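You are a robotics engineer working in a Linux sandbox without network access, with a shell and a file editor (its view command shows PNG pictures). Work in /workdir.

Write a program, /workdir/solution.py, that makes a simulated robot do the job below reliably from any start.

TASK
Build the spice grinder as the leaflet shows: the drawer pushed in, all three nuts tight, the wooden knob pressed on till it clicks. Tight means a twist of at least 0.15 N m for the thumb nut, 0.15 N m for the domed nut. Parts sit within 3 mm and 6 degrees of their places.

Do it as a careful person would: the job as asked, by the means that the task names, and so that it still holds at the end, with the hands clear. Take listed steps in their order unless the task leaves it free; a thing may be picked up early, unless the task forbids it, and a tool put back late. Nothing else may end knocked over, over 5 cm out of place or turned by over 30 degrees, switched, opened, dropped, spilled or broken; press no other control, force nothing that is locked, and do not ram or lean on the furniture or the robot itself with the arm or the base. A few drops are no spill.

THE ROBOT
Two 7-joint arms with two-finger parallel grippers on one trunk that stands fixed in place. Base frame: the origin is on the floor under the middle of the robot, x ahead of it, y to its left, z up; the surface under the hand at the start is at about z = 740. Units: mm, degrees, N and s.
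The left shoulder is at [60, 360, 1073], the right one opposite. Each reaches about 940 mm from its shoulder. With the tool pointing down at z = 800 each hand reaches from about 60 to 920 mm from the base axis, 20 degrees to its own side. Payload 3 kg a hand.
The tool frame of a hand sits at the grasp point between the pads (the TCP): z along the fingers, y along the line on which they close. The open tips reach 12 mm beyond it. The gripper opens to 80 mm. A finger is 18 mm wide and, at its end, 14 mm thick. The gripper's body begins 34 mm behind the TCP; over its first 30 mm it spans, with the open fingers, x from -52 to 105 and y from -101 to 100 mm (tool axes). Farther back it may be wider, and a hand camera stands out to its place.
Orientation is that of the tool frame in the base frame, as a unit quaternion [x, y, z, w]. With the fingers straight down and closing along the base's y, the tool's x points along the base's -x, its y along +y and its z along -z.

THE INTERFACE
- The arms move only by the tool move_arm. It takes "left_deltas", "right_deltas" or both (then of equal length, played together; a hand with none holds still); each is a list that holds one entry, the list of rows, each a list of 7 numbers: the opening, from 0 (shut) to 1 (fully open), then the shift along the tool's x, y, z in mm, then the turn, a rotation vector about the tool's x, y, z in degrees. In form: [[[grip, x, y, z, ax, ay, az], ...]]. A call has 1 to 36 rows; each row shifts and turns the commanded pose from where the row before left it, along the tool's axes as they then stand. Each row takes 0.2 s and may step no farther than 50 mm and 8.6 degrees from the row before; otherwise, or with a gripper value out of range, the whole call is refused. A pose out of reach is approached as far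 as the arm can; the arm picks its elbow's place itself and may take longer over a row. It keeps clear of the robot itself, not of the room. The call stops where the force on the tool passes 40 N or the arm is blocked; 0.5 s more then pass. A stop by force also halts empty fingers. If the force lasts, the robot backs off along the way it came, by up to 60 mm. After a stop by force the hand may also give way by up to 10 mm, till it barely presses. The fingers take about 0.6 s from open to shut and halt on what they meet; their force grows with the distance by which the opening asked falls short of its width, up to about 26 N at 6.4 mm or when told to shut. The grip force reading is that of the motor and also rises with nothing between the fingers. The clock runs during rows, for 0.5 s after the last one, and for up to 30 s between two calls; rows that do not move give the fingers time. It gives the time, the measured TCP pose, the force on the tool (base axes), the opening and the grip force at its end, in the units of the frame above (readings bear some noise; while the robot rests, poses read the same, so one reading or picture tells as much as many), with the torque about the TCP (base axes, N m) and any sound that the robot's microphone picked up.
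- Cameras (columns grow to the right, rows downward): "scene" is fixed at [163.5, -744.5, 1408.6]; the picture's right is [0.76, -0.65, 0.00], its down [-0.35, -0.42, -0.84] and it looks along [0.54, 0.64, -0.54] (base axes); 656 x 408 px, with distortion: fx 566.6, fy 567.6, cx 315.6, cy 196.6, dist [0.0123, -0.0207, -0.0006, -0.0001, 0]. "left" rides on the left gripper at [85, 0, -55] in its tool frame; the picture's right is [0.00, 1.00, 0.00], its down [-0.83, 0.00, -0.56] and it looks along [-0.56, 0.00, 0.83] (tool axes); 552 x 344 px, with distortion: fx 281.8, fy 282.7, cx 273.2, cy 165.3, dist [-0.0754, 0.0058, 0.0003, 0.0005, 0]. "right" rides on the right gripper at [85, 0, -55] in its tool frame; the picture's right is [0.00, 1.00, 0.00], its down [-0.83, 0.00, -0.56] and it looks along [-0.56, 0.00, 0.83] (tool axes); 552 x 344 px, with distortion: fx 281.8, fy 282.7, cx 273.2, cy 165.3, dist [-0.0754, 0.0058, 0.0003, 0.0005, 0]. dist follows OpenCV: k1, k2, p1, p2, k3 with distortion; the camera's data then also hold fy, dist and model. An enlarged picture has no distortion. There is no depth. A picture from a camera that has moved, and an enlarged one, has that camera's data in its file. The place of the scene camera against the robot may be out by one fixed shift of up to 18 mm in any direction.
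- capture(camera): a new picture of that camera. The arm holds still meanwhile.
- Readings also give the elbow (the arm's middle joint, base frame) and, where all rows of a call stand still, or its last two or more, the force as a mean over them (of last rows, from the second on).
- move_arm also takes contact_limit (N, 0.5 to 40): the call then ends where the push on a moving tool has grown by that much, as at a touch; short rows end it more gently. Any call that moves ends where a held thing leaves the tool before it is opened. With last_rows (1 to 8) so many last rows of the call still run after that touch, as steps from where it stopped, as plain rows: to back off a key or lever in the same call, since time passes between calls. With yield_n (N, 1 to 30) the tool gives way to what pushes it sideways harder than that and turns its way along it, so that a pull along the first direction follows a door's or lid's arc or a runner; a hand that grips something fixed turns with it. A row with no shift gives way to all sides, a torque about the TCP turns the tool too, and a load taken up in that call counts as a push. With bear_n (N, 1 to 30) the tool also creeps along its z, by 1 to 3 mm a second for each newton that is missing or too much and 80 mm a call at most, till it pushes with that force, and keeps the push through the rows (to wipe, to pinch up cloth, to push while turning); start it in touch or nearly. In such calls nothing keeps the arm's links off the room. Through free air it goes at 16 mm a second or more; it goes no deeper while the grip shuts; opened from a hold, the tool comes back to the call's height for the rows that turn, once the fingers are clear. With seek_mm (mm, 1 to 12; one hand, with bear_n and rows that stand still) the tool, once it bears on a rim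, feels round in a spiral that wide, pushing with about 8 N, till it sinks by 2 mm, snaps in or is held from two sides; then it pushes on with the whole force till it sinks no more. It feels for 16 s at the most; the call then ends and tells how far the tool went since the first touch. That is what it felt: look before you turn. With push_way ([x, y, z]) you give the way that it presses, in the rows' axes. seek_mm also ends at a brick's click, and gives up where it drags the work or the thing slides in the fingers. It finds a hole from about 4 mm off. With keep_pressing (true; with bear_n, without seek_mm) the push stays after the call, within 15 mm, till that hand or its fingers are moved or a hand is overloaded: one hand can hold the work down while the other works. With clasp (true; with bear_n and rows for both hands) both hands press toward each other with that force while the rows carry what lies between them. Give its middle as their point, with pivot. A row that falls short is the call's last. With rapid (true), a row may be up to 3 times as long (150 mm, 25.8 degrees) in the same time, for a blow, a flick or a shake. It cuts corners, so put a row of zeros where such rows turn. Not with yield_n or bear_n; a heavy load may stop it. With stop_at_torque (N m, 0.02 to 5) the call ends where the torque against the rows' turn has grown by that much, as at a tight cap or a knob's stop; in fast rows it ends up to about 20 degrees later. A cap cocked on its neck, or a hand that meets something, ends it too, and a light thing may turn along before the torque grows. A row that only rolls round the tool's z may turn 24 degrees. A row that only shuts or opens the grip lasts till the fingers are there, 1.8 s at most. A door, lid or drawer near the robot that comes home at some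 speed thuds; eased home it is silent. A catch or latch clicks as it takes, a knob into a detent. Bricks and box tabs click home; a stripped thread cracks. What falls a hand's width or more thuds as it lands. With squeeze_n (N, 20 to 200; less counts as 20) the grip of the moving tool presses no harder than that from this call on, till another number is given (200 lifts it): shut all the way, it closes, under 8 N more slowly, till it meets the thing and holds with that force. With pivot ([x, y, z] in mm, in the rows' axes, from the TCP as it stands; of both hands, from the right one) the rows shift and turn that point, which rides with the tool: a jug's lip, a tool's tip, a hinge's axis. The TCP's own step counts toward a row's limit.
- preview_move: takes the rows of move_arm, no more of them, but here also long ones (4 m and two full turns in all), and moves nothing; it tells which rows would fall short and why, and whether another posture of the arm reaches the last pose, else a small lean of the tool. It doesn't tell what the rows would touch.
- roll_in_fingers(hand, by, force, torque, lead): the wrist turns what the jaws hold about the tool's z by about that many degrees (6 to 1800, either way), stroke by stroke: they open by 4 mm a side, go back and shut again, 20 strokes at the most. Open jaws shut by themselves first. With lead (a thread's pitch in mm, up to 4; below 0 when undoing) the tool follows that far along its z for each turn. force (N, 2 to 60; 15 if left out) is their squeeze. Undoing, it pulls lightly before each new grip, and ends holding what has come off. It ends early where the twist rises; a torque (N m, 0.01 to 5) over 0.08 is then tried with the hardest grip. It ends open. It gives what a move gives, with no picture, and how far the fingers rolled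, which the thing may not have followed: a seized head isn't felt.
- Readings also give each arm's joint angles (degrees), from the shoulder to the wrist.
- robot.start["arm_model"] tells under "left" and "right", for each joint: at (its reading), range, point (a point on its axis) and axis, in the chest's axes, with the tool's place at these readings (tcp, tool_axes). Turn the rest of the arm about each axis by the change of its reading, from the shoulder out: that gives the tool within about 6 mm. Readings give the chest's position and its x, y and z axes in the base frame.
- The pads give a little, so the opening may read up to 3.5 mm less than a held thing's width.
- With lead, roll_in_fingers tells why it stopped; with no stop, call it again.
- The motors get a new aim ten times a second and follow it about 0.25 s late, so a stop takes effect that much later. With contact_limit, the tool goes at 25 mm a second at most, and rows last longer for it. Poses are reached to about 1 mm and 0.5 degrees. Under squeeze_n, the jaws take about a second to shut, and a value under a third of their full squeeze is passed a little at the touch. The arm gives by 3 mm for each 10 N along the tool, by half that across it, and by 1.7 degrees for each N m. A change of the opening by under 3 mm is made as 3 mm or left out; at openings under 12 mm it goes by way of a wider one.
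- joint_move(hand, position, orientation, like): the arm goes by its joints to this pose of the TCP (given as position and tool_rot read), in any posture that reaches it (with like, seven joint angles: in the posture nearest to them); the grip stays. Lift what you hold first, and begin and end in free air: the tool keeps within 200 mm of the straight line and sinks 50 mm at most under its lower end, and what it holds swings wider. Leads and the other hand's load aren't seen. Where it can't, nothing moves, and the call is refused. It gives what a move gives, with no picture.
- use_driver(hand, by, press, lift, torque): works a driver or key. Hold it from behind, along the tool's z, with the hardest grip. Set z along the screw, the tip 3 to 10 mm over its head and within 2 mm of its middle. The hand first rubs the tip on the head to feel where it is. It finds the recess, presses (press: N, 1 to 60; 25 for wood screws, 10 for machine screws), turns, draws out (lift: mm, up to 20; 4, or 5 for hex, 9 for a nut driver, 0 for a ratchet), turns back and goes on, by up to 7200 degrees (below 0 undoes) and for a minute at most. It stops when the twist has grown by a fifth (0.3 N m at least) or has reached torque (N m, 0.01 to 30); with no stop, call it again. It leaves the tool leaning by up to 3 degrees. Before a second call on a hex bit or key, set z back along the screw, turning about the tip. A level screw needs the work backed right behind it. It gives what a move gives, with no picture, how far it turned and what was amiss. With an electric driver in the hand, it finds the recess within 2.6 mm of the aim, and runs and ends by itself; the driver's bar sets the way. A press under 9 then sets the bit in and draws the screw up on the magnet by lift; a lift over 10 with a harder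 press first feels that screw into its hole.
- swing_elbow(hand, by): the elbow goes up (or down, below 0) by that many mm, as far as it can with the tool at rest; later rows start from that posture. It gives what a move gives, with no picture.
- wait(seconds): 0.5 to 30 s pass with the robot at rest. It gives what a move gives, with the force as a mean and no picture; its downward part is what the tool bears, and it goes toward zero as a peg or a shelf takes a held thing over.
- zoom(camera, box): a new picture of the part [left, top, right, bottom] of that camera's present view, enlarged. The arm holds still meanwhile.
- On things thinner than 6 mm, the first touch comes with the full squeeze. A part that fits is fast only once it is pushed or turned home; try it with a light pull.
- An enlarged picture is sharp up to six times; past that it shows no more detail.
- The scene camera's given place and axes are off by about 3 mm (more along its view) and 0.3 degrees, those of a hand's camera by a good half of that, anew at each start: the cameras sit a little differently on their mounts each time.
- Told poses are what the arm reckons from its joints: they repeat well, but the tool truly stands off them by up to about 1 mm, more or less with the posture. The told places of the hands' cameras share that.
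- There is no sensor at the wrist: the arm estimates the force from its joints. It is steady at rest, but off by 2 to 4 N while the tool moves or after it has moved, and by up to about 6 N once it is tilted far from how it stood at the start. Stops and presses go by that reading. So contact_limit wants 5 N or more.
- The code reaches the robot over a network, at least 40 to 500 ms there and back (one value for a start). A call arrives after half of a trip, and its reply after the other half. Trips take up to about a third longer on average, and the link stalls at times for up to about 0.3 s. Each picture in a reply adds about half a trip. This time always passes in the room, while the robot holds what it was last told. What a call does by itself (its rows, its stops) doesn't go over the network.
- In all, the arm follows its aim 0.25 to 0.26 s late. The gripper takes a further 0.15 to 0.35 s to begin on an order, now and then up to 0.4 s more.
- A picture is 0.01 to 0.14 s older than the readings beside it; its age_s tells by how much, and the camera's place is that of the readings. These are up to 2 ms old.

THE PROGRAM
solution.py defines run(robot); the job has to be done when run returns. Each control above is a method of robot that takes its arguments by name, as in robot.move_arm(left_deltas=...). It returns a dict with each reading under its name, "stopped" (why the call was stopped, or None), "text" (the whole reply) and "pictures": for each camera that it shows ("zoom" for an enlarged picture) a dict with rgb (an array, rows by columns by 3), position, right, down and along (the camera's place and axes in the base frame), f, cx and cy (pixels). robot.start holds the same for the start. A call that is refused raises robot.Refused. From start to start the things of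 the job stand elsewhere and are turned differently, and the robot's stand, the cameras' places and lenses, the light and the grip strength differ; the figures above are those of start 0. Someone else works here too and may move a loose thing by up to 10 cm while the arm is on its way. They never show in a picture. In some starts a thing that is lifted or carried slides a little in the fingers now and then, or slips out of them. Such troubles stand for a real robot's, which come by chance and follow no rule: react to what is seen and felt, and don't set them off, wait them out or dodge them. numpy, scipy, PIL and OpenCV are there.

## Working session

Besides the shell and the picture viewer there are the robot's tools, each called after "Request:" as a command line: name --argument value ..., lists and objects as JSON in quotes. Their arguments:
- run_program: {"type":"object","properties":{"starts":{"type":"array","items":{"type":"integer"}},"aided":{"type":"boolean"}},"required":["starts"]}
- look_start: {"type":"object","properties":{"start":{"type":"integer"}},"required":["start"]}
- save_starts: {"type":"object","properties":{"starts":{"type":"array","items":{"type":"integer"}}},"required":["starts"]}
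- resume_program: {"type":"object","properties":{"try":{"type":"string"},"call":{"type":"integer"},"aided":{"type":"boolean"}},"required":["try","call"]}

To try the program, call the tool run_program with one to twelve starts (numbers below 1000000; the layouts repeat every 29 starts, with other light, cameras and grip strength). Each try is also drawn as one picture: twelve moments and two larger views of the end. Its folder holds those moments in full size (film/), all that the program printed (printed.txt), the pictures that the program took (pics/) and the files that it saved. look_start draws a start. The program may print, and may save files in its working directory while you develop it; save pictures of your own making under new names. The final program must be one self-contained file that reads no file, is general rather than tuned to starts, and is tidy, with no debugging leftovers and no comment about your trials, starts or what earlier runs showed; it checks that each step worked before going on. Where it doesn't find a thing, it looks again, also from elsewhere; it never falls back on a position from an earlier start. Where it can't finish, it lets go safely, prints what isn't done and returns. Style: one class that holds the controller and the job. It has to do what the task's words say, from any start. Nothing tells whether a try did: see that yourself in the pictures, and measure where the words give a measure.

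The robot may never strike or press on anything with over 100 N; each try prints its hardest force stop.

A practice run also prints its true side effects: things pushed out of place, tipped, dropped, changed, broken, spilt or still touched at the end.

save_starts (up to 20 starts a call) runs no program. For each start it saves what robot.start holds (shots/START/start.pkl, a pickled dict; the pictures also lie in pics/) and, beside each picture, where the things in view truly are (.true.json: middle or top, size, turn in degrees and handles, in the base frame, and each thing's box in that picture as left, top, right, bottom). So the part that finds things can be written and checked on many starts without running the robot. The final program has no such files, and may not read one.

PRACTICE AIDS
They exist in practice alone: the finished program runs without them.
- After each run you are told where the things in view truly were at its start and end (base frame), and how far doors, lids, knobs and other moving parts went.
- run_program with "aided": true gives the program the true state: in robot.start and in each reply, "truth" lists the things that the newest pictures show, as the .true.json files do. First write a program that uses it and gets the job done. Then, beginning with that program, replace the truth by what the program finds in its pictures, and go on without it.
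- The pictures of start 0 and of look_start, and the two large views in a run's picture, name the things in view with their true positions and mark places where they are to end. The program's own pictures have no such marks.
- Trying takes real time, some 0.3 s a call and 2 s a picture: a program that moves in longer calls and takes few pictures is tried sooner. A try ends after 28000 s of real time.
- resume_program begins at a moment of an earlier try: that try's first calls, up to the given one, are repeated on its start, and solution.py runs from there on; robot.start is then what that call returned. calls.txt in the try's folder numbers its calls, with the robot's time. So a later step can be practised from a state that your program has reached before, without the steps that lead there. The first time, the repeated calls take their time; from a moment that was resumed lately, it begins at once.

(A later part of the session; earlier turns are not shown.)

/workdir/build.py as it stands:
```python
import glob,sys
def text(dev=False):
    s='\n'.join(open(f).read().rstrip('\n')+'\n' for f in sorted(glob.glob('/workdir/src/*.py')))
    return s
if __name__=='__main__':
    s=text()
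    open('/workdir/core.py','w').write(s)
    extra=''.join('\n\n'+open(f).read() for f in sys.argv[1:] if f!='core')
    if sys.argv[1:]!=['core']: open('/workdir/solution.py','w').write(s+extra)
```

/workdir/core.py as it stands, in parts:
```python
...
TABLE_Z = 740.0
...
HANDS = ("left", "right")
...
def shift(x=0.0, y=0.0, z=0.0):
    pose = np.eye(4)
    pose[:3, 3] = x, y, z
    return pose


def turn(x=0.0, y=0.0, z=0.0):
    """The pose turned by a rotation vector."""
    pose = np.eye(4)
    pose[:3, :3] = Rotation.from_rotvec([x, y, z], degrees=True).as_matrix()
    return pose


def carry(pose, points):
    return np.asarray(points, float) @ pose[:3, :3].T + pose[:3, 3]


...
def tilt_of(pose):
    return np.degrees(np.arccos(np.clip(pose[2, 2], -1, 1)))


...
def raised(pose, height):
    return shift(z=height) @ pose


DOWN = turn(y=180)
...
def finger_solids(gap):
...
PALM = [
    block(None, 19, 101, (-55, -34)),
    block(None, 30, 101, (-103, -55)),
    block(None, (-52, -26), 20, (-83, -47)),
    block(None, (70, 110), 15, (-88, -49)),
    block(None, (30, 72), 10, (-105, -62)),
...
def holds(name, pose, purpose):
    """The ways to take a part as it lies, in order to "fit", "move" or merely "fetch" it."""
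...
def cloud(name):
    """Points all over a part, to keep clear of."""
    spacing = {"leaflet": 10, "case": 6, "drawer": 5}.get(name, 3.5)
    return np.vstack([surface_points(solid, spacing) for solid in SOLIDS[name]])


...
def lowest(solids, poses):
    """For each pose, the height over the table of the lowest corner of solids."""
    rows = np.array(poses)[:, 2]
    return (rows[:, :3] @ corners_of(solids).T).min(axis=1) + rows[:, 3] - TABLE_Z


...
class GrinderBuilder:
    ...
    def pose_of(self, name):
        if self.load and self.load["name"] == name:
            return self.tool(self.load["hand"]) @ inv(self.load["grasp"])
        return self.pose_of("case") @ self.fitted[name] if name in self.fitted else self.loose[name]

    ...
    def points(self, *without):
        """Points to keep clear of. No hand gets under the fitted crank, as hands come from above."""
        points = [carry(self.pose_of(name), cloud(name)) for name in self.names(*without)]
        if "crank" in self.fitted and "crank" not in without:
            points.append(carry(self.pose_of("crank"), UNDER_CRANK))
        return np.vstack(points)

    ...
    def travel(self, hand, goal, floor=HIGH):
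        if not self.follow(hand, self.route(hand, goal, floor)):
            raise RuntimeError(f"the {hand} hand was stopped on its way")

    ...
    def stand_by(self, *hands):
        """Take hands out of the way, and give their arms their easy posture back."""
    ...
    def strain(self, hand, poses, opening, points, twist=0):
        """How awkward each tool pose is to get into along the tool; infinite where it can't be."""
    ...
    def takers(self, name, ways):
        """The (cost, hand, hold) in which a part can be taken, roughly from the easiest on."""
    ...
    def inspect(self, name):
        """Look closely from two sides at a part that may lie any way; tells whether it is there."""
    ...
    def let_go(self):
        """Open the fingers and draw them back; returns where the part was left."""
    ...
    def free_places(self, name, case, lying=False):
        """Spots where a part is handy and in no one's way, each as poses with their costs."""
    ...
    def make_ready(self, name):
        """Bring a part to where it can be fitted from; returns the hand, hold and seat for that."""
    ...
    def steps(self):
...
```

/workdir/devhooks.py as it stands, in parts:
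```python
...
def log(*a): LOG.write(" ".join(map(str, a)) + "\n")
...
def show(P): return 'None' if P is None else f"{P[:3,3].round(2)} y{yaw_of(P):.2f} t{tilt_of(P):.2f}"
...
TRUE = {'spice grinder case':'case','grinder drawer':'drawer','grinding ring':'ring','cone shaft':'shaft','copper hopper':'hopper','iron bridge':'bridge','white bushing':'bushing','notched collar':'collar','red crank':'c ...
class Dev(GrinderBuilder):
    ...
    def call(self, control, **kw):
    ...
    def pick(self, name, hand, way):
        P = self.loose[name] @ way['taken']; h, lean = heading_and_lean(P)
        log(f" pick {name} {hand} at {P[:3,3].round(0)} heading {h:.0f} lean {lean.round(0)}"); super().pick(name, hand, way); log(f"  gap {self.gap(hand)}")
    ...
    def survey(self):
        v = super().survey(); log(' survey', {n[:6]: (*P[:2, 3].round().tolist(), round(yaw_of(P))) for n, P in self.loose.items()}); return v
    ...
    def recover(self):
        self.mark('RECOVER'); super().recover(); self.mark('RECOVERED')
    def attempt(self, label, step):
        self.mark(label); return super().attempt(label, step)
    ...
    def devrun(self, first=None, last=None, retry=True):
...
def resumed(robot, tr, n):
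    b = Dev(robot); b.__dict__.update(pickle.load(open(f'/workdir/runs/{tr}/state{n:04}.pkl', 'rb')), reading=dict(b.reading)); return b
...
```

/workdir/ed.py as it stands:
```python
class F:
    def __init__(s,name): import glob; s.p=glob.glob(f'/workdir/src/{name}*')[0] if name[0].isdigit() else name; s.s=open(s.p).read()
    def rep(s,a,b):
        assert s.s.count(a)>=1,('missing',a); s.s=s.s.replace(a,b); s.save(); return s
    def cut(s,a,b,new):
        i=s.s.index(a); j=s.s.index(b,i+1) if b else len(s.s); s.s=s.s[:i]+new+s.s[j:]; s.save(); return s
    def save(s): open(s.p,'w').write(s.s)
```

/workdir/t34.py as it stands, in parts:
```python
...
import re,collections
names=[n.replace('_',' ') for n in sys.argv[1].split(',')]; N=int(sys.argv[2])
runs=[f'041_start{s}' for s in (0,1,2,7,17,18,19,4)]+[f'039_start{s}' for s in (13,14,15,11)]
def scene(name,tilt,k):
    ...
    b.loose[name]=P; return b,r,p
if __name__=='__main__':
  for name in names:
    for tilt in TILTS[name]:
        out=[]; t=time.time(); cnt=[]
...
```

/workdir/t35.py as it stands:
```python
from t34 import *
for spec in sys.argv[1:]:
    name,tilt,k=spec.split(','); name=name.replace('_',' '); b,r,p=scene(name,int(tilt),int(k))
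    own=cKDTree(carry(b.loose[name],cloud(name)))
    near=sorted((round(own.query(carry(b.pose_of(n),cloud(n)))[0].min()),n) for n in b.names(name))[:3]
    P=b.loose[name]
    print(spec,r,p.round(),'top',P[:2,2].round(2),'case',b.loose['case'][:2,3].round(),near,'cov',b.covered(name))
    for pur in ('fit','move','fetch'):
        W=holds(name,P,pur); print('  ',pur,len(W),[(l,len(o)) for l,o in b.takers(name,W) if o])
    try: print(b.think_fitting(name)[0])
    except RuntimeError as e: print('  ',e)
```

```bash
cd /workdir && python - <<'EOF'
from ed import F
f=F('t34.py')
f.rep("names=[n.replace('_',' ') for n in sys.argv[1].split(',')]; N=int(sys.argv[2])\n","")
f.rep("if __name__=='__main__':\n","if __name__=='__main__':\n  names=[n.replace('_',' ') for n in sys.argv[1].split(',')]; N=int(sys.argv[2])\n")
EOF
OMP_NUM_THREADS=1 python t35.py ring,63,4 ring,63,6 ring,63,7 ring,90,8 ring,180,10 ring,0,6 first_thumb_nut,0,10 shaft,84,3 knob,0,0 hopper,0,9
```

```text
ring,63,4 041_start17 [804.  90.] top [0.27 0.85] case [705.  21.] [(17, 'crank'), (26, 'case'), (57, 'drawer')] cov False
   fit 0 []
   move 22 []
   fetch 132 []
   the crank cannot be taken
ring,63,6 041_start19 [771.  19.] top [-0.79 -0.41] case [642.   0.] [(25, 'case'), (61, 'drawer'), (93, 'first thumb nut')] cov False
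   fit 0 []
   move 22 []
   fetch 132 []
   the ring is out of reach
ring,63,7 041_start4 [807.  -6.] top [-0.05  0.89] case [685.  57.] [(27, 'case'), (55, 'drawer'), (142, 'leaflet')] cov False
   fit 0 []
   move 22 []
   fetch 132 []
   the ring is out of reach
ring,90,8 039_start13 [862. -94.] top [-0.64 -0.77] case [621. -44.] [(62, 'leaflet'), (66, 'second thumb nut'), (126, 'knob')] cov False
   fit 0 []
   move 22 []
   fetch 132 []
   the ring is out of reach
ring,180,10 039_start15 [950. 271.] top [-0. -0.] case [700.  76.] [(98, 'crank'), (126, 'shaft'), (193, 'leaflet')] cov False
   fit 0 []
   move 264 []
   fetch 132 []
   the ring is out of reach
ring,0,6 041_start19 [947. -50.] top [0. 0.] case [642.   0.] [(142, 'first thumb nut'), (144, 'leaflet'), (184, 'case')] cov False
   fit 24 []
   move 264 []
   fetch 0 []
   the ring is out of reach
first_thumb_nut,0,10 039_start15 [623.  31.] top [0. 0.] case [701.  77.] [(6, 'case'), (37, 'drawer'), (46, 'domed nut')] cov False
   fit 24 []
   move 264 []
   fetch 0 []
   the first thumb nut cannot be taken
shaft,84,3 041_start7 [789.  74.] top [-0.2   0.97] case [702. 103.] [(2, 'case'), (29, 'drawer'), (69, 'ring')] cov False
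   fit 0 []
   move 20 []
   fetch 80 []
   the shaft is out of reach
knob,0,0 041_start0 [571. -10.] top [0. 0.] case [678.  22.] [(25, 'case'), (56, 'drawer'), (84, 'hopper')] cov False
   fit 24 []
   move 264 []
   fetch 0 []
   the knob is out of reach
hopper,0,9 039_start14 [559. 125.] top [0. 0.] case [679.  21.] [(9, 'first thumb nut'), (26, 'drawer'), (54, 'case')] cov True
   fit 48 [(0.0, 16)]
   move 528 [(0.0, 16), (4.0, 16)]
   fetch 0 []
   the first thumb nut cannot be taken
```

```bash
cd /workdir && ls runs | sed 's/_start.*//' | uniq | tail -15 | tr '\n' ' '; grep -h -B2 "slipped out\|has shifted" runs/0[34]*/log.txt | grep -v "^--" | cut -c1-170 | grep -v "^ pick\|^  gap\|^  see" | tail -70
```

```text
027 028 029 030 031 032 033 034 035 036 037 038 039 040 041  survey {'leafle': (966.0, -319.0, -98), 'case': (679.0, 22.0, -164), 'hopper': (514.0, 315.0, 0), 'bridge': (756.0, -215.0, 97), 'rest': (729.0, -217.0, 96), 'crank': (5
 put down [460.  60. 740.] y0.00 t0.00
!! hopper: the hopper slipped out of the fingers
 survey {'leafle': (962.0, -363.0, -92), 'case': (620.0, 61.0, -73), 'drawer': (721.0, 440.0, -105), 'hopper': (573.0, 300.0, 0), 'bridge': (773.0, -234.0, 72), 'rest': (
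 put down [720.72 439.81 740.  ] y-105.00 t0.00
!! drawer: the drawer slipped out of the fingers
   #411 878s r {'contact_limit': 10} p[507.6, -149.8, 754.4] F[1.1, -1.0, 0.9] gap 56.0  
   #415 883s r {} p[507.5, -150.0, 776.4] F[-0.5, 1.4, -2.2] gap 0.0 stopped in row 4 (right hand): the held thing left the tool; the commanded pose is now the 
!! collar: the collar slipped out of the fingers
 survey {'leafle': (958.0, -361.0, -91), 'case': (620.0, 60.0, -74), 'rest': (745.0, -227.0, 73), 'crank': (513.0, -3.0, -135), 'knob': (634.0, -201.0, -65), 'domed ': (8
 put down [ 524. -220.  740.] y180.00 t0.00
!! crank: the crank slipped out of the fingers
   #259 650s l {} p[594.1, 239.4, 774.5] F[0.7, 1.3, -0.1] gap 0.0 stopped in row 14 (left hand): the held thing left the tool; the commanded pose is now the 
!! second thumb nut: the second thumb nut slipped out of the fingers
   #101 224s r {} p[349.9, 39.4, 794.6] F[-1.5, -0.8, -1.5] gap 0.0 stopped in row 17 (right hand): the held thing left the tool; the commanded pose is now th 
!! drawer: the drawer slipped out of the fingers
   #282 528s r {} p[451.2, -72.6, 807.2] F[-1.3, -0.9, -0.9] gap 0.0 stopped in row 22 (right hand): the held thing left the tool; the commanded pose is now th 
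!! first thumb nut: the first thumb nut slipped out of the fingers
 put down [539.94   0.   740.  ] y0.00 t0.00
   #23 59s l {} p[560.2, 22.8, 780.5] F[1.1, 0.8, 0.2] gap 0.0 stopped in row 9 (left hand): the held thing left the tool; the commanded pose is now the  
!! case: the bushing slipped out of the fingers
   #148 286s l {} p[723.5, 418.6, 785.3] F[0.3, 0.3, 0.8] gap 23.6 stopped in row 6 (left hand): the held thing left the tool; the commanded pose is now the  
!! ring: the ring slipped out of the fingers
   #490 1112s l {} p[704.3, 104.5, 938.5] F[0.9, 0.8, 1.5] gap 0.0 stopped in row 17 (left hand): the held thing left the tool; the commanded pose is now the heard: thud
!! crank: the crank slipped out of the fingers
 put down [440.   -59.94 740.  ] y-90.00 t0.00
   #56 120s r {} p[556.0, -160.1, 784.4] F[-0.6, -1.9, -1.3] gap 0.0 stopped in row 10 (right hand): the held thing left the tool; the commanded pose is now th 
!! case: the bushing slipped out of the fingers
   #337 840s r {} p[669.3, -124.5, 830.4] F[-0.2, 0.5, -0.6] gap 0.0 stopped in row 4 (right hand): the held thing left the tool; the commanded pose is now the 
!! collar: the collar slipped out of the fingers
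!! ring: the left hand was stopped on its way
== RECOVER (call 185, 324 s, real 337)
!! ring: the ring slipped out of the fingers
!! ring: the right hand was stopped on its way
== RECOVER (call 111, 222 s, real 262)
!! ring: the ring slipped out of the fingers
   #478 1010s r {} p[721.5, -137.9, 843.4] F[-0.6, 1.1, -1.5] gap 0.0 stopped in row 5 (right hand): the held thing left the tool; the commanded pose is now the 
!! domed nut: the domed nut slipped out of the fingers
 put down [ 440.   -180.05  740.  ] y90.00 t0.00
   #702 1736s r {} p[489.3, -181.2, 789.2] F[-0.6, -0.5, 1.7] gap 0.0 stopped in row 6 (right hand): the held thing left the tool; the commanded pose is now the 
!! knob: the knob slipped out of the fingers
   #738 1800s r {'contact_limit': 6} p[442.9, -300.4, 780.3] F[2.2, 2.6, -0.2] gap 0.0 stopped in row 1 (right hand): the held thing left the tool; the commanded pose is 
!! knob: the knob slipped out of the fingers
   #47 127s l {'contact_limit': 6} p[571.1, 168.2, 791.1] F[-0.3, -1.0, -3.1] gap 4.5 stopped in row 15 (left hand): the force on the tool changed by as much as was asked
!! drawer: the drawer has shifted in the fingers
 put down [739.97 319.99 740.  ] y30.00 t0.00
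   #227 454s l {} p[740.0, 319.4, 800.3] F[-0.1, 0.5, -2.2] gap 18.3 stopped in row 14 (left hand): the held thing left the tool; the commanded pose is now the 
!! ring: the ring slipped out of the fingers
   #327 630s r {} p[744.1, -119.4, 782.4] F[0.1, 1.1, 1.0] gap 0.0 stopped in row 6 (right hand): the held thing left the tool; the commanded pose is now the 
!! bridge: the bridge slipped out of the fingers
   #317 726s r {} p[790.5, -96.1, 856.6] F[1.6, -1.5, 1.1] gap 0.0 stopped in row 6 (right hand): the held thing left the tool; the commanded pose is now the 
!! bushing: the bushing slipped out of the fingers
 put down [460.03 -60.05 740.  ] y120.00 t0.00
   #24 64s l {} p[459.4, -58.4, 780.9] F[-2.5, 0.5, 0.2] gap 0.0 stopped in row 17 (left hand): the held thing left the tool; the commanded pose is now the 
!! case: the bushing slipped out of the fingers
   #123 248s l {} p[839.5, 391.6, 855.3] F[-0.5, 0.7, -0.4] gap 0.0 stopped in row 4 (left hand): the held thing left the tool; the commanded pose is now the  
!! ring: the ring slipped out of the fingers
   #82 187s l {'contact_limit': 10} p[740.7, 320.2, 765.3] F[0.0, 1.2, -1.4] gap 68.4  
   #88 196s l {} p[740.6, 320.0, 783.6] F[0.0, 0.9, -4.0] gap 41.4 stopped in row 4 (left hand): the held thing left the tool; the commanded pose is now the  
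!! ring: the ring slipped out of the fingers
 put down [740.   -60.07 740.  ] y90.00 t0.00
   #292 659s r {} p[818.3, -65.5, 786.6] F[1.2, 0.2, 1.0] gap 0.0 stopped in row 4 (right hand): the held thing left the tool; the commanded pose is now the 
!! second thumb nut: the second thumb nut slipped out of the fingers
```

```bash
cd /workdir && grep -n "^==" runs/041_start11/log.txt | sed -n 1,14p; grep -n "^==" runs/041_start16/log.txt | sed -n 10,24p; ls runs/041_start11/state* runs/041_start16/state* | xargs -n1 basename | tr '\n' ' '
cat > e1.py <<'EOF'
def run(robot):
    b=resumed(robot,'041_start11',143); b.mishaps=[]
    b.devrun('ring','ring')
EOF
python build.py devhooks.py e1.py
```

```text
1:== find (call 0, 0 s, real 0)
3:== case (call 13, 13 s, real 114)
11:== RECOVER (call 24, 64 s, real 153)
15:== RECOVERED (call 44, 104 s, real 183)
29:== drawer (call 78, 168 s, real 218)
38:== push (call 97, 210 s, real 236)
47:== ring (call 111, 228 s, real 245)
54:== RECOVER (call 123, 248 s, real 252)
58:== RECOVERED (call 143, 288 s, real 280)
60:== RECOVER (call 143, 288 s, real 291)
62:== RECOVERED (call 156, 318 s, real 304)
64:== RECOVER (call 156, 318 s, real 314)
66:== RECOVERED (call 169, 345 s, real 325)
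68:== RECOVER (call 169, 345 s, real 335)
84:== bridge (call 191, 365 s, real 345)
100:== seat bridge (call 218, 416 s, real 368)
101:== first thumb nut (call 218, 416 s, real 368)
114:== run down (call 242, 451 s, real 385)
124:== second thumb nut (call 256, 592 s, real 444)
128:== RECOVER (call 260, 598 s, real 446)
132:== RECOVERED (call 280, 638 s, real 467)
140:== RECOVER (call 292, 659 s, real 473)
144:== RECOVERED (call 312, 699 s, real 493)
146:== RECOVER (call 312, 699 s, real 494)
148:== RECOVERED (call 325, 720 s, real 504)
150:== RECOVER (call 325, 720 s, real 505)
152:== RECOVERED (call 338, 741 s, real 515)
154:== RECOVER (call 338, 741 s, real 517)
156:== RECOVERED (call 351, 764 s, real 527)
state0000.pkl state0013.pkl state0024.pkl state0044.pkl state0078.pkl state0097.pkl state0111.pkl state0123.pkl state0143.pkl state0156.pkl state0169.pkl state0182.pkl state0195.pkl state0208.pkl state0221.pkl state0000.pkl state0013.pkl state0026.pkl state0049.pkl state0060.pkl state0088.pkl state0108.pkl state0137.pkl state0165.pkl state0191.pkl state0218.pkl state0242.pkl state0256.pkl state0260.pkl state0280.pkl state0292.pkl state0312.pkl state0325.pkl state0338.pkl state0351.pkl state0364.pkl state0377.pkl 
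```

Request:
resume_program --try "041_start11" --call 143 --aided true

```text
start 11: the program ran to its end; ended at 402 s after 63 calls; force stops 0; side effects: none; picture: runs/042_start11/film.png
truly, at the start (base frame, mm): spice grinder case middle [805.0, 92.0, 813.0], turned -116.0 degrees; grinder drawer middle [627.0, 282.0, 762.0], turned -124.0 degrees; grinding ring middle [839.0, 391.0, 751.0], turned 144.0 degrees; cone shaft middle [841.0, 294.0, 791.0], turned -82.0 degrees; copper hopper middle [633.0, 440.0, 761.0], turned -174.0 degrees; iron bridge middle [846.0, -194.0, 754.0], turned -86.0 degrees; white bushing middle [670.0, 40.0, 747.0], turned 47.0 degrees; notched collar middle [529.0, -130.0, 744.0], turned 117.0 degrees; red crank middle [694.0, -132.0, 752.0], turned 113.0 degrees; thumb nut middle [660.0, -293.0, 747.0], turned -58.0 degrees; thumb nut middle [627.0, 121.0, 747.0], turned 143.0 degrees; domed nut middle [555.0, -67.0, 749.0], turned 46.0 degrees; wooden knob middle [405.0, -192.0, 754.0], turned -116.0 degrees; grinder parts rest middle [818.0, -195.0, 745.0], turned -86.0 degrees; leaflet middle [1010.0, -261.0, 873.0], turned -83.0 degrees
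truly, at the end (base frame, mm): spice grinder case middle [623.0, 42.0, 813.0], turned -119.0 degrees; grinder drawer middle [604.0, 53.0, 776.0], turned -119.0 degrees; grinding ring middle [624.0, 43.0, 821.0], turned -89.0 degrees; copper hopper middle [633.0, 440.0, 761.0], turned -174.0 degrees; iron bridge middle [846.0, -194.0, 754.0], turned -86.0 degrees; white bushing middle [474.0, -49.0, 747.0], turned 158.0 degrees; notched collar middle [529.0, -130.0, 744.0], turned 117.0 degrees; red crank middle [694.0, -132.0, 752.0], turned 113.0 degrees; thumb nut middle [660.0, -293.0, 747.0], turned -58.0 degrees; thumb nut middle [479.0, 240.0, 747.0], turned 142.0 degrees; domed nut middle [555.0, -67.0, 749.0], turned 46.0 degrees; wooden knob middle [405.0, -192.0, 754.0], turned -116.0 degrees; grinder parts rest middle [818.0, -195.0, 745.0], turned -86.0 degrees
ring: the ring has rolled away
```

```bash
cd /workdir && cut -c1-230 runs/042_start11/log.txt | grep -v "see.*case: OK"
```

```text
== ring (call 143, 288 s, real 83)
 pick ring left at [787. 437. 756.] heading 31 lean [  0. -22.  -0.]
  see #147 ring: OK q0.71 c0.59 [788.56 437.9  761.51] y44.46 t179.60 moved(tool) [-0.59  0.04  0.56] [0.14 0.3  0.18] true-err [ 0.63 -0.07 -0.24] yaw -48.0 tilt 180
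   #150 299s l {'contact_limit': 10} p[787.2, 437.2, 755.2] F[-1.3, 1.1, 1.8] gap 68.1  
  gap 50.4
 put down [491.21 360.   769.9 ] y180.00 t102.00
  see #154 ring: OK q0.68 c0.40 [491.67 359.6  787.56] y-179.58 t101.84 moved(tool) [-0.2   0.1  -1.17] [ 0.18  0.44 -0.07] true-err [0.14 0.55 0.35] yaw -87.0 tilt 102
   #158 314s l {'contact_limit': 6} p[485.1, 359.9, 769.3] F[0.2, -1.0, 2.8] gap 50.1  
  see #164 ring: FAIL q0.08 c0.17 [489.72 348.97 757.9 ] y118.15 t63.07 moved(tool) [-8.8  -6.79  8.12] [13.81 24.8  60.62] true-err [-30.8   -1.58  11.77] yaw -105.0 tilt 0
!! ring: the ring has rolled away
== RECOVER (call 164, 327 s, real 103)
  see #182 ring: OK q0.50 c0.42 [516.66 358.81 741.16] y-0.02 t0.13 moved(tool) [ 0.77  0.92 -1.16] [0.11 0.06 0.02] true-err [ 0.68 -0.19  0.91] yaw -105.0 tilt 0
  see #182 ring: OK q0.50 c0.42 [516.63 358.83 741.21] y-0.02 t0.20 moved(tool) [ 0.03 -0.01 -1.21] [0.13 0.15 0.  ] true-err [ 0.67 -0.18  0.96] yaw -105.0 tilt 0
 survey {'leafle': (1009.0, -260.0, -83), 'case': (622.0, 41.0, -119), 'hopper': (633.0, 438.0, 0), 'bridge': (845.0, -194.0, 94), 'rest': (817.0, -196.0, 93), 'crank': (710.0, -173.0, 113), 'knob': (397.0, -209.0, 65), 'collar': 
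== RECOVERED (call 182, 365 s, real 126)
 pick ring left at [517. 359. 766.] heading -0 lean [0. 0. 0.]
  see #186 ring: OK q0.84 c0.48 [516.65 359.42 739.99] y-0.03 t0.19 moved(tool) [-0.01  0.59  0.01] [ 0.04 -0.18  0.  ] true-err [ 0.62  0.43 -0.26] yaw -105.0 tilt 0
   #188 378s l {'contact_limit': 10} p[516.7, 359.6, 765.5] F[-1.1, 0.8, 0.5] gap 68.1  
  gap 50.1
  see #194 ring: OK q0.73 c0.64 [622.71  41.76 900.97] y15.74 t0.92 moved(tool) [-0.51  0.01 -0.47] [ 0.26 -0.38  0.  ] true-err [ 0.57 -0.13  0.72] yaw -89.0 tilt 1
  see #198 ring: OK q0.63 c0.75 [623.93  41.99 830.83] y15.74 t0.25 moved(tool) [ 0.21  0.02 -0.17] [0.03 0.11 0.  ] true-err [0.93 0.03 0.58] yaw -89.0 tilt 0
   #201 398s l {'contact_limit': 6} p[623.7, 42.7, 835.6] F[-0.5, 0.3, 3.8] gap 50.1  
  see #205 ring: OK q0.72 c0.61 [623.97  42.74 810.54] y15.60 t0.14 moved(tool) [-1.16  0.27  0.26] [-0.05 -0.08 -0.  ] true-err [-0.05 -0.23  0.29] yaw -89.0 tilt 0
  sighted ring True [-1.02  0.62 70.24] y135.00 t0.09
== end (call 205, 400 s, real 145)
AUDIT drawe [-0.4, 0.3, -1.0] t0 y0; ring [-1.4, 0.4, -0.5] t0; hoppe [-352.9, -184.2, -82.0] t0; bridg [98.3, 309.5, -114.0] t0; bushi [151.8, -86.2, -126.5] t0; colla [196.0, 1.2, -141.5] t0; crank [73.8, 146.5, -150.5] t0 y-128
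```

```bash
cd /workdir && python - <<'EOF'
from ed import F
f=F('70')
f.rep('''        if not self.inspect(name):
            raise RuntimeError(f"the {name} has rolled away")''','''        if not self.inspect(name):
            del self.loose[name]
            self.survey()''')
EOF
cat > e2.py <<'EOF'
def true_state(b,name):
    b.stand_by(*HANDS)
    T=b.call('capture',camera='scene').get('truth') or []
    T=[t for t in T if TRUE.get(t['name'])==('thumb nut' if 'thumb' in name else name)]
    if not T or name not in b.loose: return 'unseen'
    c=carry(b.loose[name],cloud(name)).mean(axis=0); t=min(T,key=lambda t:norm(c[:2]-t['centre'][:2]))
    return f"{t['centre']} tilt {t['tilt']}"
def topple(b,name,rng):
    P=b.loose[name]; tilt=tilt_of(P); opts=[]
    for _,o in b.takers(name,holds(name,P,'move')): opts+=o
    rng.shuffle(opts); spots=b.free_places(name,b.loose['case'],True)[:12]
    best=None
    for cost,hand,way in opts[:60]:
        spot=spots[rng.integers(len(spots))][0][0]; c=[]
        for h in range(0,360,45):
            for lean in (-50,-35,-20,20,35,50):
                tool=shift(*spot[:3,3])@turn(z=h)@DOWN@turn(y=lean); part=tool@inv(way['grasp'])
                low=min(carry(part,cloud(name))[:,2].min()-TABLE_Z-rng.uniform(5,25),lowest(PALM,[tool])[0]-12,lowest(finger_solids(0),[tool])[0]-4)
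                c.append(raised(tool,-low))
        s=b.strain(hand,c,way['width']+9,b.points(name))
        for t,k in zip(c,s):
            sc=tilt_of(t@inv(way['grasp']))-k-cost+rng.normal()*5
            if k<np.inf and (best is None or sc>best[0]): best=sc,hand,way,t
    if best is None: return
    _,hand,way,t=best
    b.pick(name,hand,way); b.travel(hand,t,floor=0); log('  toppling from',round(tilt),'at',round(tilt_of(b.pose_of(name))))
    b.let_go(); del b.loose[name]; b.recover()
    log('RESULT toppled',name,'seen',show(b.loose[name]),'true',true_state(b,name))
def run(robot):
    b=Dev(robot); rng=np.random.default_rng(int(abs(robot.start['left_position'][0])*10))
    for s in b.steps()[:2]: b.attempt(*s)
    for name in rng.permutation(NAMES_)[:COUNT]:
        name=str(name)
        try:
            for _ in range(rng.integers(1,3)): topple(b,name,rng)
        except Exception as e:
            log('RESULT topple trouble',name,e)
            try: b.recover()
            except Exception as e: log('RESULT lost',e); return
        n=b.n; ok=b.attempt('right '+name,lambda:b.make_ready(name))
        log('RESULT righted',name,ok,b.n-n,'calls',true_state(b,name))
        if not ok: return
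NAMES_=['ring','shaft','hopper','first thumb nut','bushing','domed nut','knob','second thumb nut']; COUNT=5
EOF
python build.py devhooks.py e2.py
```

```text
(no output)
```

Request:
run_program --starts '[1,3,4,5]' --aided true

```text
start 1: the program ran to its end; ended at 201 s after 96 calls; force stops 0; side effects: none; picture: runs/043_start1/film.png
truly, at the start (base frame, mm): spice grinder case middle [707.0, 21.0, 813.0], turned -96.0 degrees; grinder drawer middle [674.0, 173.0, 762.0], turned -89.0 degrees; grinding ring middle [474.0, 0.0, 751.0], turned 90.0 degrees; cone shaft middle [759.0, 292.0, 791.0], turned -108.0 degrees; copper hopper middle [505.0, 264.0, 761.0], turned 15.0 degrees; iron bridge middle [729.0, -166.0, 754.0], turned -102.0 degrees; white bushing middle [835.0, 12.0, 747.0], turned -68.0 degrees; notched collar middle [745.0, -362.0, 744.0], turned 55.0 degrees; red crank middle [596.0, -285.0, 752.0], turned 74.0 degrees; thumb nut middle [529.0, -314.0, 747.0], turned 17.0 degrees; thumb nut middle [579.0, -118.0, 747.0], turned 94.0 degrees; domed nut middle [546.0, 50.0, 749.0], turned 24.0 degrees; wooden knob middle [504.0, -146.0, 754.0], turned -142.0 degrees; grinder parts rest middle [702.0, -160.0, 745.0], turned -102.0 degrees; leaflet middle [909.0, -348.0, 873.0], turned -90.0 degrees
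truly, at the end (base frame, mm): spice grinder case middle [623.0, -1.0, 813.0], turned -174.0 degrees; grinder drawer middle [674.0, 173.0, 762.0], turned -89.0 degrees; grinding ring middle [474.0, 0.0, 751.0], turned 90.0 degrees; cone shaft middle [759.0, 292.0, 791.0], turned -108.0 degrees; copper hopper middle [505.0, 264.0, 761.0], turned 15.0 degrees; iron bridge middle [729.0, -166.0, 754.0], turned -102.0 degrees; white bushing middle [710.0, 386.0, 747.0], turned -120.0 degrees; notched collar middle [745.0, -362.0, 744.0], turned 55.0 degrees; red crank middle [596.0, -285.0, 752.0], turned 74.0 degrees; thumb nut middle [529.0, -314.0, 747.0], turned 17.0 degrees; thumb nut middle [579.0, -118.0, 747.0], turned 94.0 degrees; domed nut middle [461.0, 99.0, 749.0], turned 24.0 degrees; wooden knob middle [504.0, -146.0, 754.0], turned -142.0 degrees

start 3: the program ran to its end; ended at 561 s after 302 calls; force stops 1, the hardest at 40 N; side effects: none; picture: runs/043_start3/film.png
truly, at the start (base frame, mm): spice grinder case middle [743.0, -95.0, 813.0], turned -15.0 degrees; grinder drawer middle [527.0, 96.0, 762.0], turned 97.0 degrees; grinding ring middle [817.0, 58.0, 751.0], turned -45.0 degrees; cone shaft middle [768.0, 184.0, 791.0], turned -70.0 degrees; copper hopper middle [490.0, 254.0, 761.0], turned -151.0 degrees; iron bridge middle [746.0, -309.0, 754.0], turned -94.0 degrees; white bushing middle [523.0, -98.0, 747.0], turned 58.0 degrees; notched collar middle [506.0, -355.0, 744.0], turned -166.0 degrees; red crank middle [481.0, -3.0, 752.0], turned -170.0 degrees; thumb nut middle [564.0, -229.0, 747.0], turned 87.0 degrees; thumb nut middle [569.0, -45.0, 747.0], turned -72.0 degrees; domed nut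 middle [691.0, -219.0, 749.0], turned 96.0 degrees; wooden knob middle [584.0, -295.0, 754.0], turned -51.0 degrees; grinder parts rest middle [718.0, -307.0, 745.0], turned -94.0 degrees
truly, at the end (base frame, mm): spice grinder case middle [701.0, -38.0, 813.0], turned -161.0 degrees; grinder drawer middle [527.0, 96.0, 762.0], turned 97.0 degrees; grinding ring middle [817.0, 58.0, 751.0], turned -45.0 degrees; cone shaft middle [451.0, 429.0, 749.0], turned -92.0 degrees; copper hopper middle [490.0, 254.0, 761.0], turned -151.0 degrees; iron bridge middle [746.0, -309.0, 754.0], turned -93.0 degrees; white bushing middle [523.0, -98.0, 747.0], turned 58.0 degrees; notched collar middle [506.0, -355.0, 744.0], turned -166.0 degrees; red crank middle [481.0, -3.0, 752.0], turned -170.0 degrees; thumb nut middle [564.0, -229.0, 747.0], turned 87.0 degrees; thumb nut middle [500.0, -180.0, 747.0], turned -38.0 degrees; domed nut middle [614.0, -419.0, 749.0], turned 110.0 degrees; wooden knob middle [584.0, -295.0, 754.0], turned -51.0 degrees
case: the case was held up on its way

start 4: the program ran to its end; ended at 227 s after 126 calls; force stops 0; side effects: none; picture: runs/043_start4/film.png
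truly, at the start (base frame, mm): spice grinder case middle [828.0, 62.0, 813.0], turned -23.0 degrees; grinder drawer middle [602.0, 101.0, 762.0], turned -106.0 degrees; grinding ring middle [766.0, -79.0, 751.0], turned 175.0 degrees; cone shaft middle [783.0, 221.0, 791.0], turned -101.0 degrees; copper hopper middle [660.0, 252.0, 761.0], turned -158.0 degrees; iron bridge middle [733.0, -284.0, 754.0], turned -110.0 degrees; white bushing middle [445.0, 95.0, 747.0], turned 152.0 degrees; notched collar middle [560.0, -285.0, 744.0], turned -103.0 degrees; red crank middle [621.0, -462.0, 752.0], turned 129.0 degrees; thumb nut middle [514.0, -140.0, 747.0], turned 179.0 degrees; thumb nut middle [732.0, -174.0, 747.0], turned 62.0 degrees; domed nut middle [563.0, -48.0, 749.0], turned -19.0 degrees; wooden knob middle [447.0, -191.0, 754.0], turned -63.0 degrees; grinder parts rest middle [707.0, -275.0, 745.0], turned -110.0 degrees
truly, at the end (base frame, mm): spice grinder case middle [684.0, 58.0, 813.0], turned -87.0 degrees; grinder drawer middle [480.0, 360.0, 762.0], turned -135.0 degrees; grinding ring middle [766.0, -79.0, 751.0], turned 175.0 degrees; cone shaft middle [734.0, 464.0, 748.0], turned 34.0 degrees; copper hopper middle [660.0, 252.0, 761.0], turned -158.0 degrees; iron bridge middle [733.0, -284.0, 754.0], turned -110.0 degrees; white bushing middle [445.0, 95.0, 747.0], turned 152.0 degrees; notched collar middle [560.0, -285.0, 744.0], turned -103.0 degrees; red crank middle [621.0, -462.0, 752.0], turned 129.0 degrees; thumb nut middle [514.0, -140.0, 747.0], turned 179.0 degrees; thumb nut middle [732.0, -174.0, 747.0], turned 62.0 degrees; domed nut middle [563.0, -48.0, 749.0], turned -19.0 degrees; wooden knob middle [447.0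, -191.0, 754.0], turned -63.0 degrees

start 5: the program ran to its end; ended at 611 s after 311 calls; force stops 0; side effects: none; picture: runs/043_start5/film.png
truly, at the start (base frame, mm): spice grinder case middle [454.0, 95.0, 813.0], turned 7.0 degrees; grinder drawer middle [708.0, 167.0, 762.0], turned -71.0 degrees; grinding ring middle [679.0, -9.0, 751.0], turned 70.0 degrees; cone shaft middle [847.0, 282.0, 791.0], turned -86.0 degrees; copper hopper middle [572.0, 435.0, 761.0], turned 156.0 degrees; iron bridge middle [740.0, -136.0, 754.0], turned -81.0 degrees; white bushing middle [504.0, -167.0, 747.0], turned 141.0 degrees; notched collar middle [600.0, -30.0, 744.0], turned -132.0 degrees; red crank middle [463.0, -61.0, 752.0], turned -158.0 degrees; thumb nut middle [766.0, -15.0, 747.0], turned -141.0 degrees; thumb nut middle [739.0, -284.0, 747.0], turned -145.0 degrees; domed nut middle [585.0, -123.0, 749.0], turned 70.0 degrees; wooden knob middle [670.0, -254.0, 754.0], turned -31.0 degrees; grinder parts rest middle [712.0, -140.0, 745.0], turned -81.0 degrees; leaflet middle [944.0, -284.0, 873.0], turned -75.0 degrees
truly, at the end (base frame, mm): spice grinder case middle [558.0, 101.0, 813.0], turned -57.0 degrees; grinder drawer middle [741.0, 179.0, 762.0], turned -75.0 degrees; grinding ring middle [521.0, -315.0, 751.0], turned -108.0 degrees; cone shaft middle [675.0, 322.0, 748.0], turned -3.0 degrees; copper hopper middle [517.0, 389.0, 761.0], turned -168.0 degrees; iron bridge middle [740.0, -136.0, 754.0], turned -81.0 degrees; white bushing middle [504.0, -167.0, 747.0], turned 141.0 degrees; notched collar middle [600.0, -30.0, 744.0], turned -132.0 degrees; red crank middle [463.0, -61.0, 752.0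], turned -158.0 degrees; thumb nut middle [766.0, -15.0, 747.0], turned -141.0 degrees; thumb nut middle [449.0, -399.0, 747.0], turned -158.0 degrees; domed nut middle [585.0, -123.0, 749.0], turned 70.0 degrees; wooden knob middle [670.0, -254.0, 754.0], turned -31.0 degrees; grinder parts rest middle [712.0, -140.0, 745.0], turned -81.0 degrees
```

```bash
cd /workdir && for s in 1 3 4 5; do echo "--- $s"; grep -h "RESULT\|^!!\|toppling\|^ put down\|^ pick" runs/043_start$s/log.txt | cut -c1-170; done
```

```text
--- 1
 pick domed nut left at [546.  49. 755.] heading -0 lean [-0.  0. -0.]
 put down [459.94 100.   740.  ] y0.00 t0.00
 pick case right at [667.  25. 823.] heading 84 lean [-0. -0. -0.]
 pick bushing left at [834.  12. 763.] heading 120 lean [-0. 40.  0.]
  toppling from 0 at 90
RESULT toppled bushing seen [604.12 383.92 753.01] y44.83 t90.04 true [609.0, 390.0, 753.0] tilt 90
 pick bushing left at [610. 390. 757.] heading -135 lean [ 0. 40. -0.]
  toppling from 90 at 180
RESULT topple trouble bushing the left hand was stopped on its way
RESULT lost the left hand was stopped on its way
--- 3
 pick case right at [ 734. -136.  823.] heading 165 lean [ 0. -0.  0.]
!! case: the case was held up on its way
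 pick case right at [675. -22. 823.] heading 70 lean [ 0. -0.  0.]
 pick case right at [676.  11. 824.] heading 38 lean [ 0. -0. -0.]
 pick first thumb nut left at [571. -47. 758.] heading -150 lean [-0. 40.  0.]
RESULT topple trouble first thumb nut the first thumb nut is not where it was
 pick first thumb nut right at [ 600. -116.  757.] heading 15 lean [ -0. -20.   0.]
 put down [ 499.94 -180.03  740.  ] y30.00 t0.00
RESULT righted first thumb nut True 17 calls [500.0, -180.0, 747.0] tilt 0
 pick domed nut right at [ 693. -220.  758.] heading -105 lean [ 0. 50. -0.]
  toppling from 0 at 100
RESULT toppled domed nut seen [ 726.79 -384.21  752.73] y-167.47 t86.87 true [717.0, -385.0, 752.0] tilt 84
 pick domed nut right at [ 718. -386.  757.] heading 42 lean [-0.  0.  0.]
 put down [ 669.34 -440.    752.73] y180.00 t86.87
 pick domed nut right at [ 662. -441.  757.] heading -180 lean [-0. -0. -0.]
 put down [ 607.43 -420.    747.07] y180.00 t50.00
RESULT righted domed nut True 58 calls [614.0, -419.0, 749.0] tilt 180
 pick shaft left at [769. 185. 818.] heading 105 lean [-0. 40.  0.]
  toppling from 0 at 90
RESULT topple trouble shaft not found: shaft
RESULT lost not found: shaft
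--- 4
 pick drawer left at [593. 144. 776.] heading -16 lean [-0. -0. -0.]
 put down [480.63 359.37 740.  ] y-135.00 t0.00
 pick case left at [812.  24. 826.] heading -23 lean [ -0. -20.  -0.]
 pick shaft left at [783. 221. 818.] heading -60 lean [  0. -50.  -0.]
  toppling from 0 at 100
RESULT topple trouble shaft not found: shaft
RESULT lost not found: shaft
--- 5
 pick drawer left at [676. 196. 776.] heading 19 lean [-0.  0. -0.]
 put down [740.86 180.23 740.  ] y-75.00 t0.00
 pick case left at [460.  54. 823.] heading 7 lean [ 0.  0. -0.]
 pick ring right at [680. -10. 768.] heading -90 lean [ 0. 50. -0.]
  toppling from 0 at 100
RESULT topple trouble ring not found: ring
RESULT righted ring True 0 calls [521.0, -315.0, 751.0] tilt 0
 pick hopper left at [582. 394. 779.] heading 10 lean [-31. -18.   0.]
  toppling from 0 at 73
RESULT toppled hopper seen [741.14 369.58 740.  ] y0.06 t0.00 true [741.0, 368.0, 761.0] tilt 0
 pick hopper left at [704. 391. 779.] heading 55 lean [31. 18.  0.]
  toppling from 0 at 73
RESULT toppled hopper seen [517.76 389.77 740.  ] y-0.02 t0.00 true [517.0, 389.0, 761.0] tilt 0
RESULT righted hopper True 0 calls [517.0, 389.0, 761.0] tilt 0
 pick second thumb nut right at [ 739. -285.  758.] heading -75 lean [ 0. 50. -0.]
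  toppling from 0 at 100
RESULT toppled second thumb nut seen [ 380.98 -401.22  751.8 ] y-94.05 t89.99 true [380.0, -408.0, 751.0] tilt 90
 pick second thumb nut right at [ 380. -412.  756.] heading 86 lean [  0. -20.   0.]
 put down [ 446.78 -400.    745.57] y180.00 t48.00
RESULT righted second thumb nut True 21 calls [449.0, -399.0, 747.0] tilt 0
 pick shaft left at [847. 282. 818.] heading -30 lean [ -0. -50.  -0.]
  toppling from 0 at 100
RESULT topple trouble shaft not found: shaft
RESULT lost not found: shaft
```

```bash
cd /workdir && cat vv.py; tail -12 runs/043_start1/log.txt | cut -c1-260; echo; sed -n 1,16p runs/043_start3/log.txt | cut -c1-260; echo; tail -22 runs/043_start4/log.txt | cut -c1-220; ls runs/043_start4/v*.pkl | tail -34 | xargs -n1 basename | tr '\n' ' '
```

```text
# usage: vv.py run n1 n2 ... [names=a,b] : draws the saved views with the believed poses
from dv import *
def lv(run,n):
    v=pickle.load(open(glob.glob(f'/workdir/runs/{run}*/v{int(n):04}.pkl')[0],'rb')); v['rgb']=cv2.imdecode(v['png'],1)[...,::-1].copy(); return v
if __name__=='__main__':
    run=sys.argv[1]; ns=[a for a in sys.argv[2:] if '=' not in a]; o=dict(a.split('=') for a in sys.argv[2:] if '=' in a)
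    imgs=[]
    for n in ns:
        v=lv(run,n); sc=float(o.get('w',640))/v['rgb'].shape[1]
        img=cv2.resize(v['rgb'],None,fx=sc,fy=sc,interpolation=cv2.INTER_CUBIC)
        if 'gain' in o: img=np.clip((img/255.)**(1/float(o['gain']))*255,0,255).astype(np.uint8)
        for name,P in v['poses'].items():
            if o.get('names','all')=='all' or name in o['names'].split(','):
                others=[s for m,Q in v['poses'].items() if m!=name for s in placed(SOLIDS[m],Q)]
                draw(v,placed(SOLIDS[name],P),others,sc,img)
        cv2.putText(img,str(n),(4,16),0,.6,(255,255,0),2); imgs.append(img)
    sheet(imgs,cols=int(o.get('cols',2)))
 pick bushing left at [610. 390. 757.] heading -135 lean [ 0. 40. -0.]
  see #84 bushing: OK q0.82 c0.75 [603.82 384.06 753.02] y44.82 t89.92 moved(tool) [-0.08 -0.32 -0.08] [-0.01  0.11  0.01] true-err [ 0.14 -0.65  0.03] yaw -45.0 tilt 90
   #87 187s l {'contact_limit': 10} p[609.4, 389.7, 756.7] F[1.4, 0.9, -2.4] gap 42.6  
  gap 24.6
  toppling from 90 at 180
== RECOVER (call 92, 196 s, real 136)
   #94 198s l {} p[710.7, 430.8, 841.8] F[-0.1, -1.2, 0.3] gap 42.6  left hand out of reach, approached as far as the arm can: row 2 (row 2: the arm is stretched; short by 10.0 mm and 0.0 degrees)
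   #95 200s l {} p[709.1, 430.2, 964.3] F[0.1, -0.8, 1.0] gap 79.7  left hand out of reach, approached as far as the arm can: row 3 (row 3: the arm is stretched; short by 11.0 mm and 0.0 degrees)
RESULT topple trouble bushing the left hand was stopped on its way
== RECOVER (call 95, 200 s, real 137)
   #96 201s l {} p[706.8, 430.3, 982.5] F[0.3, -0.7, 0.6] gap 79.7  left hand out of reach, approached as far as the arm can: row 1 (row 1: the arm is stretched; short by 10.0 mm and 0.0 degrees)
RESULT lost the left hand was stopped on its way

== find (call 0, 0 s, real 0)
 survey {'leafle': (972.0, -308.0, -90), 'case': (745.0, -96.0, -15), 'drawer': (528.0, 95.0, 97), 'hopper': (491.0, 254.0, 0), 'bridge': (747.0, -311.0, 86), 'rest': (719.0, -308.0, 86), 'crank': (525.0, 4.0, -170), 'ring': (818.0, 57.0, 0), 'knob': (595.0, -
== case (call 13, 13 s, real 48)
 pick case right at [ 734. -136.  823.] heading 165 lean [ 0. -0.  0.]
  see #18 case: OK q0.77 c0.46 [743.19 -95.01 740.69] y-15.06 t0.15 moved(tool) [-1.9  -0.81 -0.69] [ 0.09 -0.12  0.14] true-err [ 0.31 -0.16  1.19] yaw -15.0 tilt 0
   #20 52s r {'contact_limit': 10} p[732.1, -134.3, 823.0] F[-0.1, 0.1, 1.1] gap 52.1  
  gap 43.0
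 slide [700. -20. 740.] y-150.00 t0.00
   #23 64s r {} p[674.5, -13.8, 825.2] F[0.6, -1.8, 1.5] gap 45.5 stopped in row 8 (right hand): the force on the tool passed its limit at 40 N (the reading 
  see #26 case: OK q0.79 c0.60 [711.14 -35.55 740.34] y-110.30 t0.24 moved(tool) [-1.32 -1.79  1.89] [  0.29  -0.34 -10.91] true-err [-0.16 -0.59  0.84] yaw -110.0 tilt 0
!! case: the case was held up on its way
== RECOVER (call 26, 67 s, real 71)
 survey {'leafle': (971.0, -310.0, -88), 'case': (713.0, -36.0, -110), 'drawer': (528.0, 95.0, 97), 'hopper': (491.0, 254.0, 0), 'bridge': (747.0, -310.0, 86), 'rest': (719.0, -308.0, 86), 'crank': (526.0, 4.0, -170), 'ring': (818.0, 57.0, 0), 'knob': (595.0, 
== RECOVERED (call 41, 83 s, real 82)
 pick case right at [675. -22. 823.] heading 70 lean [ 0. -0.  0.]
  see #46 case: OK q0.77 c0.58 [711.64 -35.2  740.26] y-110.38 t0.26 moved(tool) [-0.48  1.32 -0.27] [ 0.09 -0.25  0.16] true-err [ 0.43 -0.46  0.76] yaw -110.0 tilt 0

 put down [480.63 359.37 740.  ] y-135.00 t0.00
  see #29 drawer: OK q0.70 c0.59 [479.95 359.5  758.76] y-134.30 t0.48 moved(tool) [ 0.4   0.44 -0.54] [-0.39  0.13 -0.48] true-err [ 0.79 -0.61  1.12] yaw -135.0 tilt 0
   #33 64s l {'contact_limit': 6} p[492.9, 402.2, 776.3] F[-1.0, -1.2, 0.5] gap 4.8 stopped in row 5 (left hand): the force on the tool changed by as much as was asked; the c 
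 pick case left at [812.  24. 826.] heading -23 lean [ -0. -20.  -0.]
  see #39 case: OK q0.70 c0.65 [827.92  62.23 740.04] y-23.27 t0.14 moved(tool) [ 0.3   0.4  -0.15] [-0.01 -0.14 -0.05] true-err [-0.24  0.31  0.54] yaw -23.0 tilt 0
   #41 77s l {'contact_limit': 10} p[811.8, 25.2, 825.9] F[-1.1, -0.5, 0.9] gap 51.7  
  gap 44.0
 slide [680.  60. 740.] y-90.00 t0.00
  see #46 case: OK q0.64 c0.69 [684.22  58.42 739.54] y-87.28 t0.04 moved(tool) [ 1.19 -1.27  4.6 ] [-0.22  0.43 -3.05] true-err [0.25 0.44 0.04] yaw -87.0 tilt 0
 pick shaft left at [783. 221. 818.] heading -60 lean [  0. -50.  -0.]
   #48 100s l {'position': [450.0, 520.0, 1160.0], 'orientation': [0.0, 1.0, 0.0, 6.123233995736766e-17], 'like': [-24.59250600902601, -24.956526056176127, 1.939532368620818, 131.0454662081047, 0.8604930012427404, 73.903
  see #52 shaft: OK q0.50 c0.59 [784.11 219.03 740.59] y-0.00 t0.14 moved(tool) [-2.14  0.01  1.66] [ 0.08  0.05 -0.1 ] true-err [ 1.23 -1.95  1.09] yaw -101.0 tilt 0
   #55 110s l {'contact_limit': 10} p[783.9, 219.0, 818.1] F[-1.2, 0.7, 0.1] gap 27.5  
  gap 10.9
  toppling from 0 at 100
== RECOVER (call 60, 120 s, real 94)
   #64 129s l {'position': [450.0, 520.0, 1160.0], 'orientation': [0.0, 1.0, 0.0, 6.123233995736766e-17], 'like': [-24.59250600902601, -24.956526056176127, 1.939532368620818, 131.0454662081047, 0.8604930012427404, 73.903
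  see #82 shaft: FAIL q0.18 c0.67 [720.47 515.99 752.25] y-87.23 t83.99 moved(tool) [-2.32  6.17  0.17] [ 0.01 -0.02  1.41] true-err [-11.06   0.83   9.64] yaw 34.0 tilt 96
RESULT topple trouble shaft not found: shaft
== RECOVER (call 95, 178 s, real 131)
  see #113 shaft: FAIL q0.19 c0.62 [714.91 515.33 752.28] y-84.65 t83.88 moved(tool) [0.39 0.73 0.14] [ 0.05 -0.1  -1.88] true-err [-14.32   0.35   9.77] yaw 34.0 tilt 96
RESULT lost not found: shaft
v0070.pkl v0071.pkl v0073.pkl v0074.pkl v0076.pkl v0077.pkl v0080.pkl v0082.pkl v0085.pkl v0086.pkl v0088.pkl v0089.pkl v0091.pkl v0092.pkl v0094.pkl v0095.pkl v0098.pkl v0099.pkl v0101.pkl v0102.pkl v0104.pkl v0105.pkl v0107.pkl v0108.pkl v0111.pkl v0113.pkl v0116.pkl v0117.pkl v0119.pkl v0120.pkl v0122.pkl v0123.pkl v0125.pkl v0126.pkl 
```

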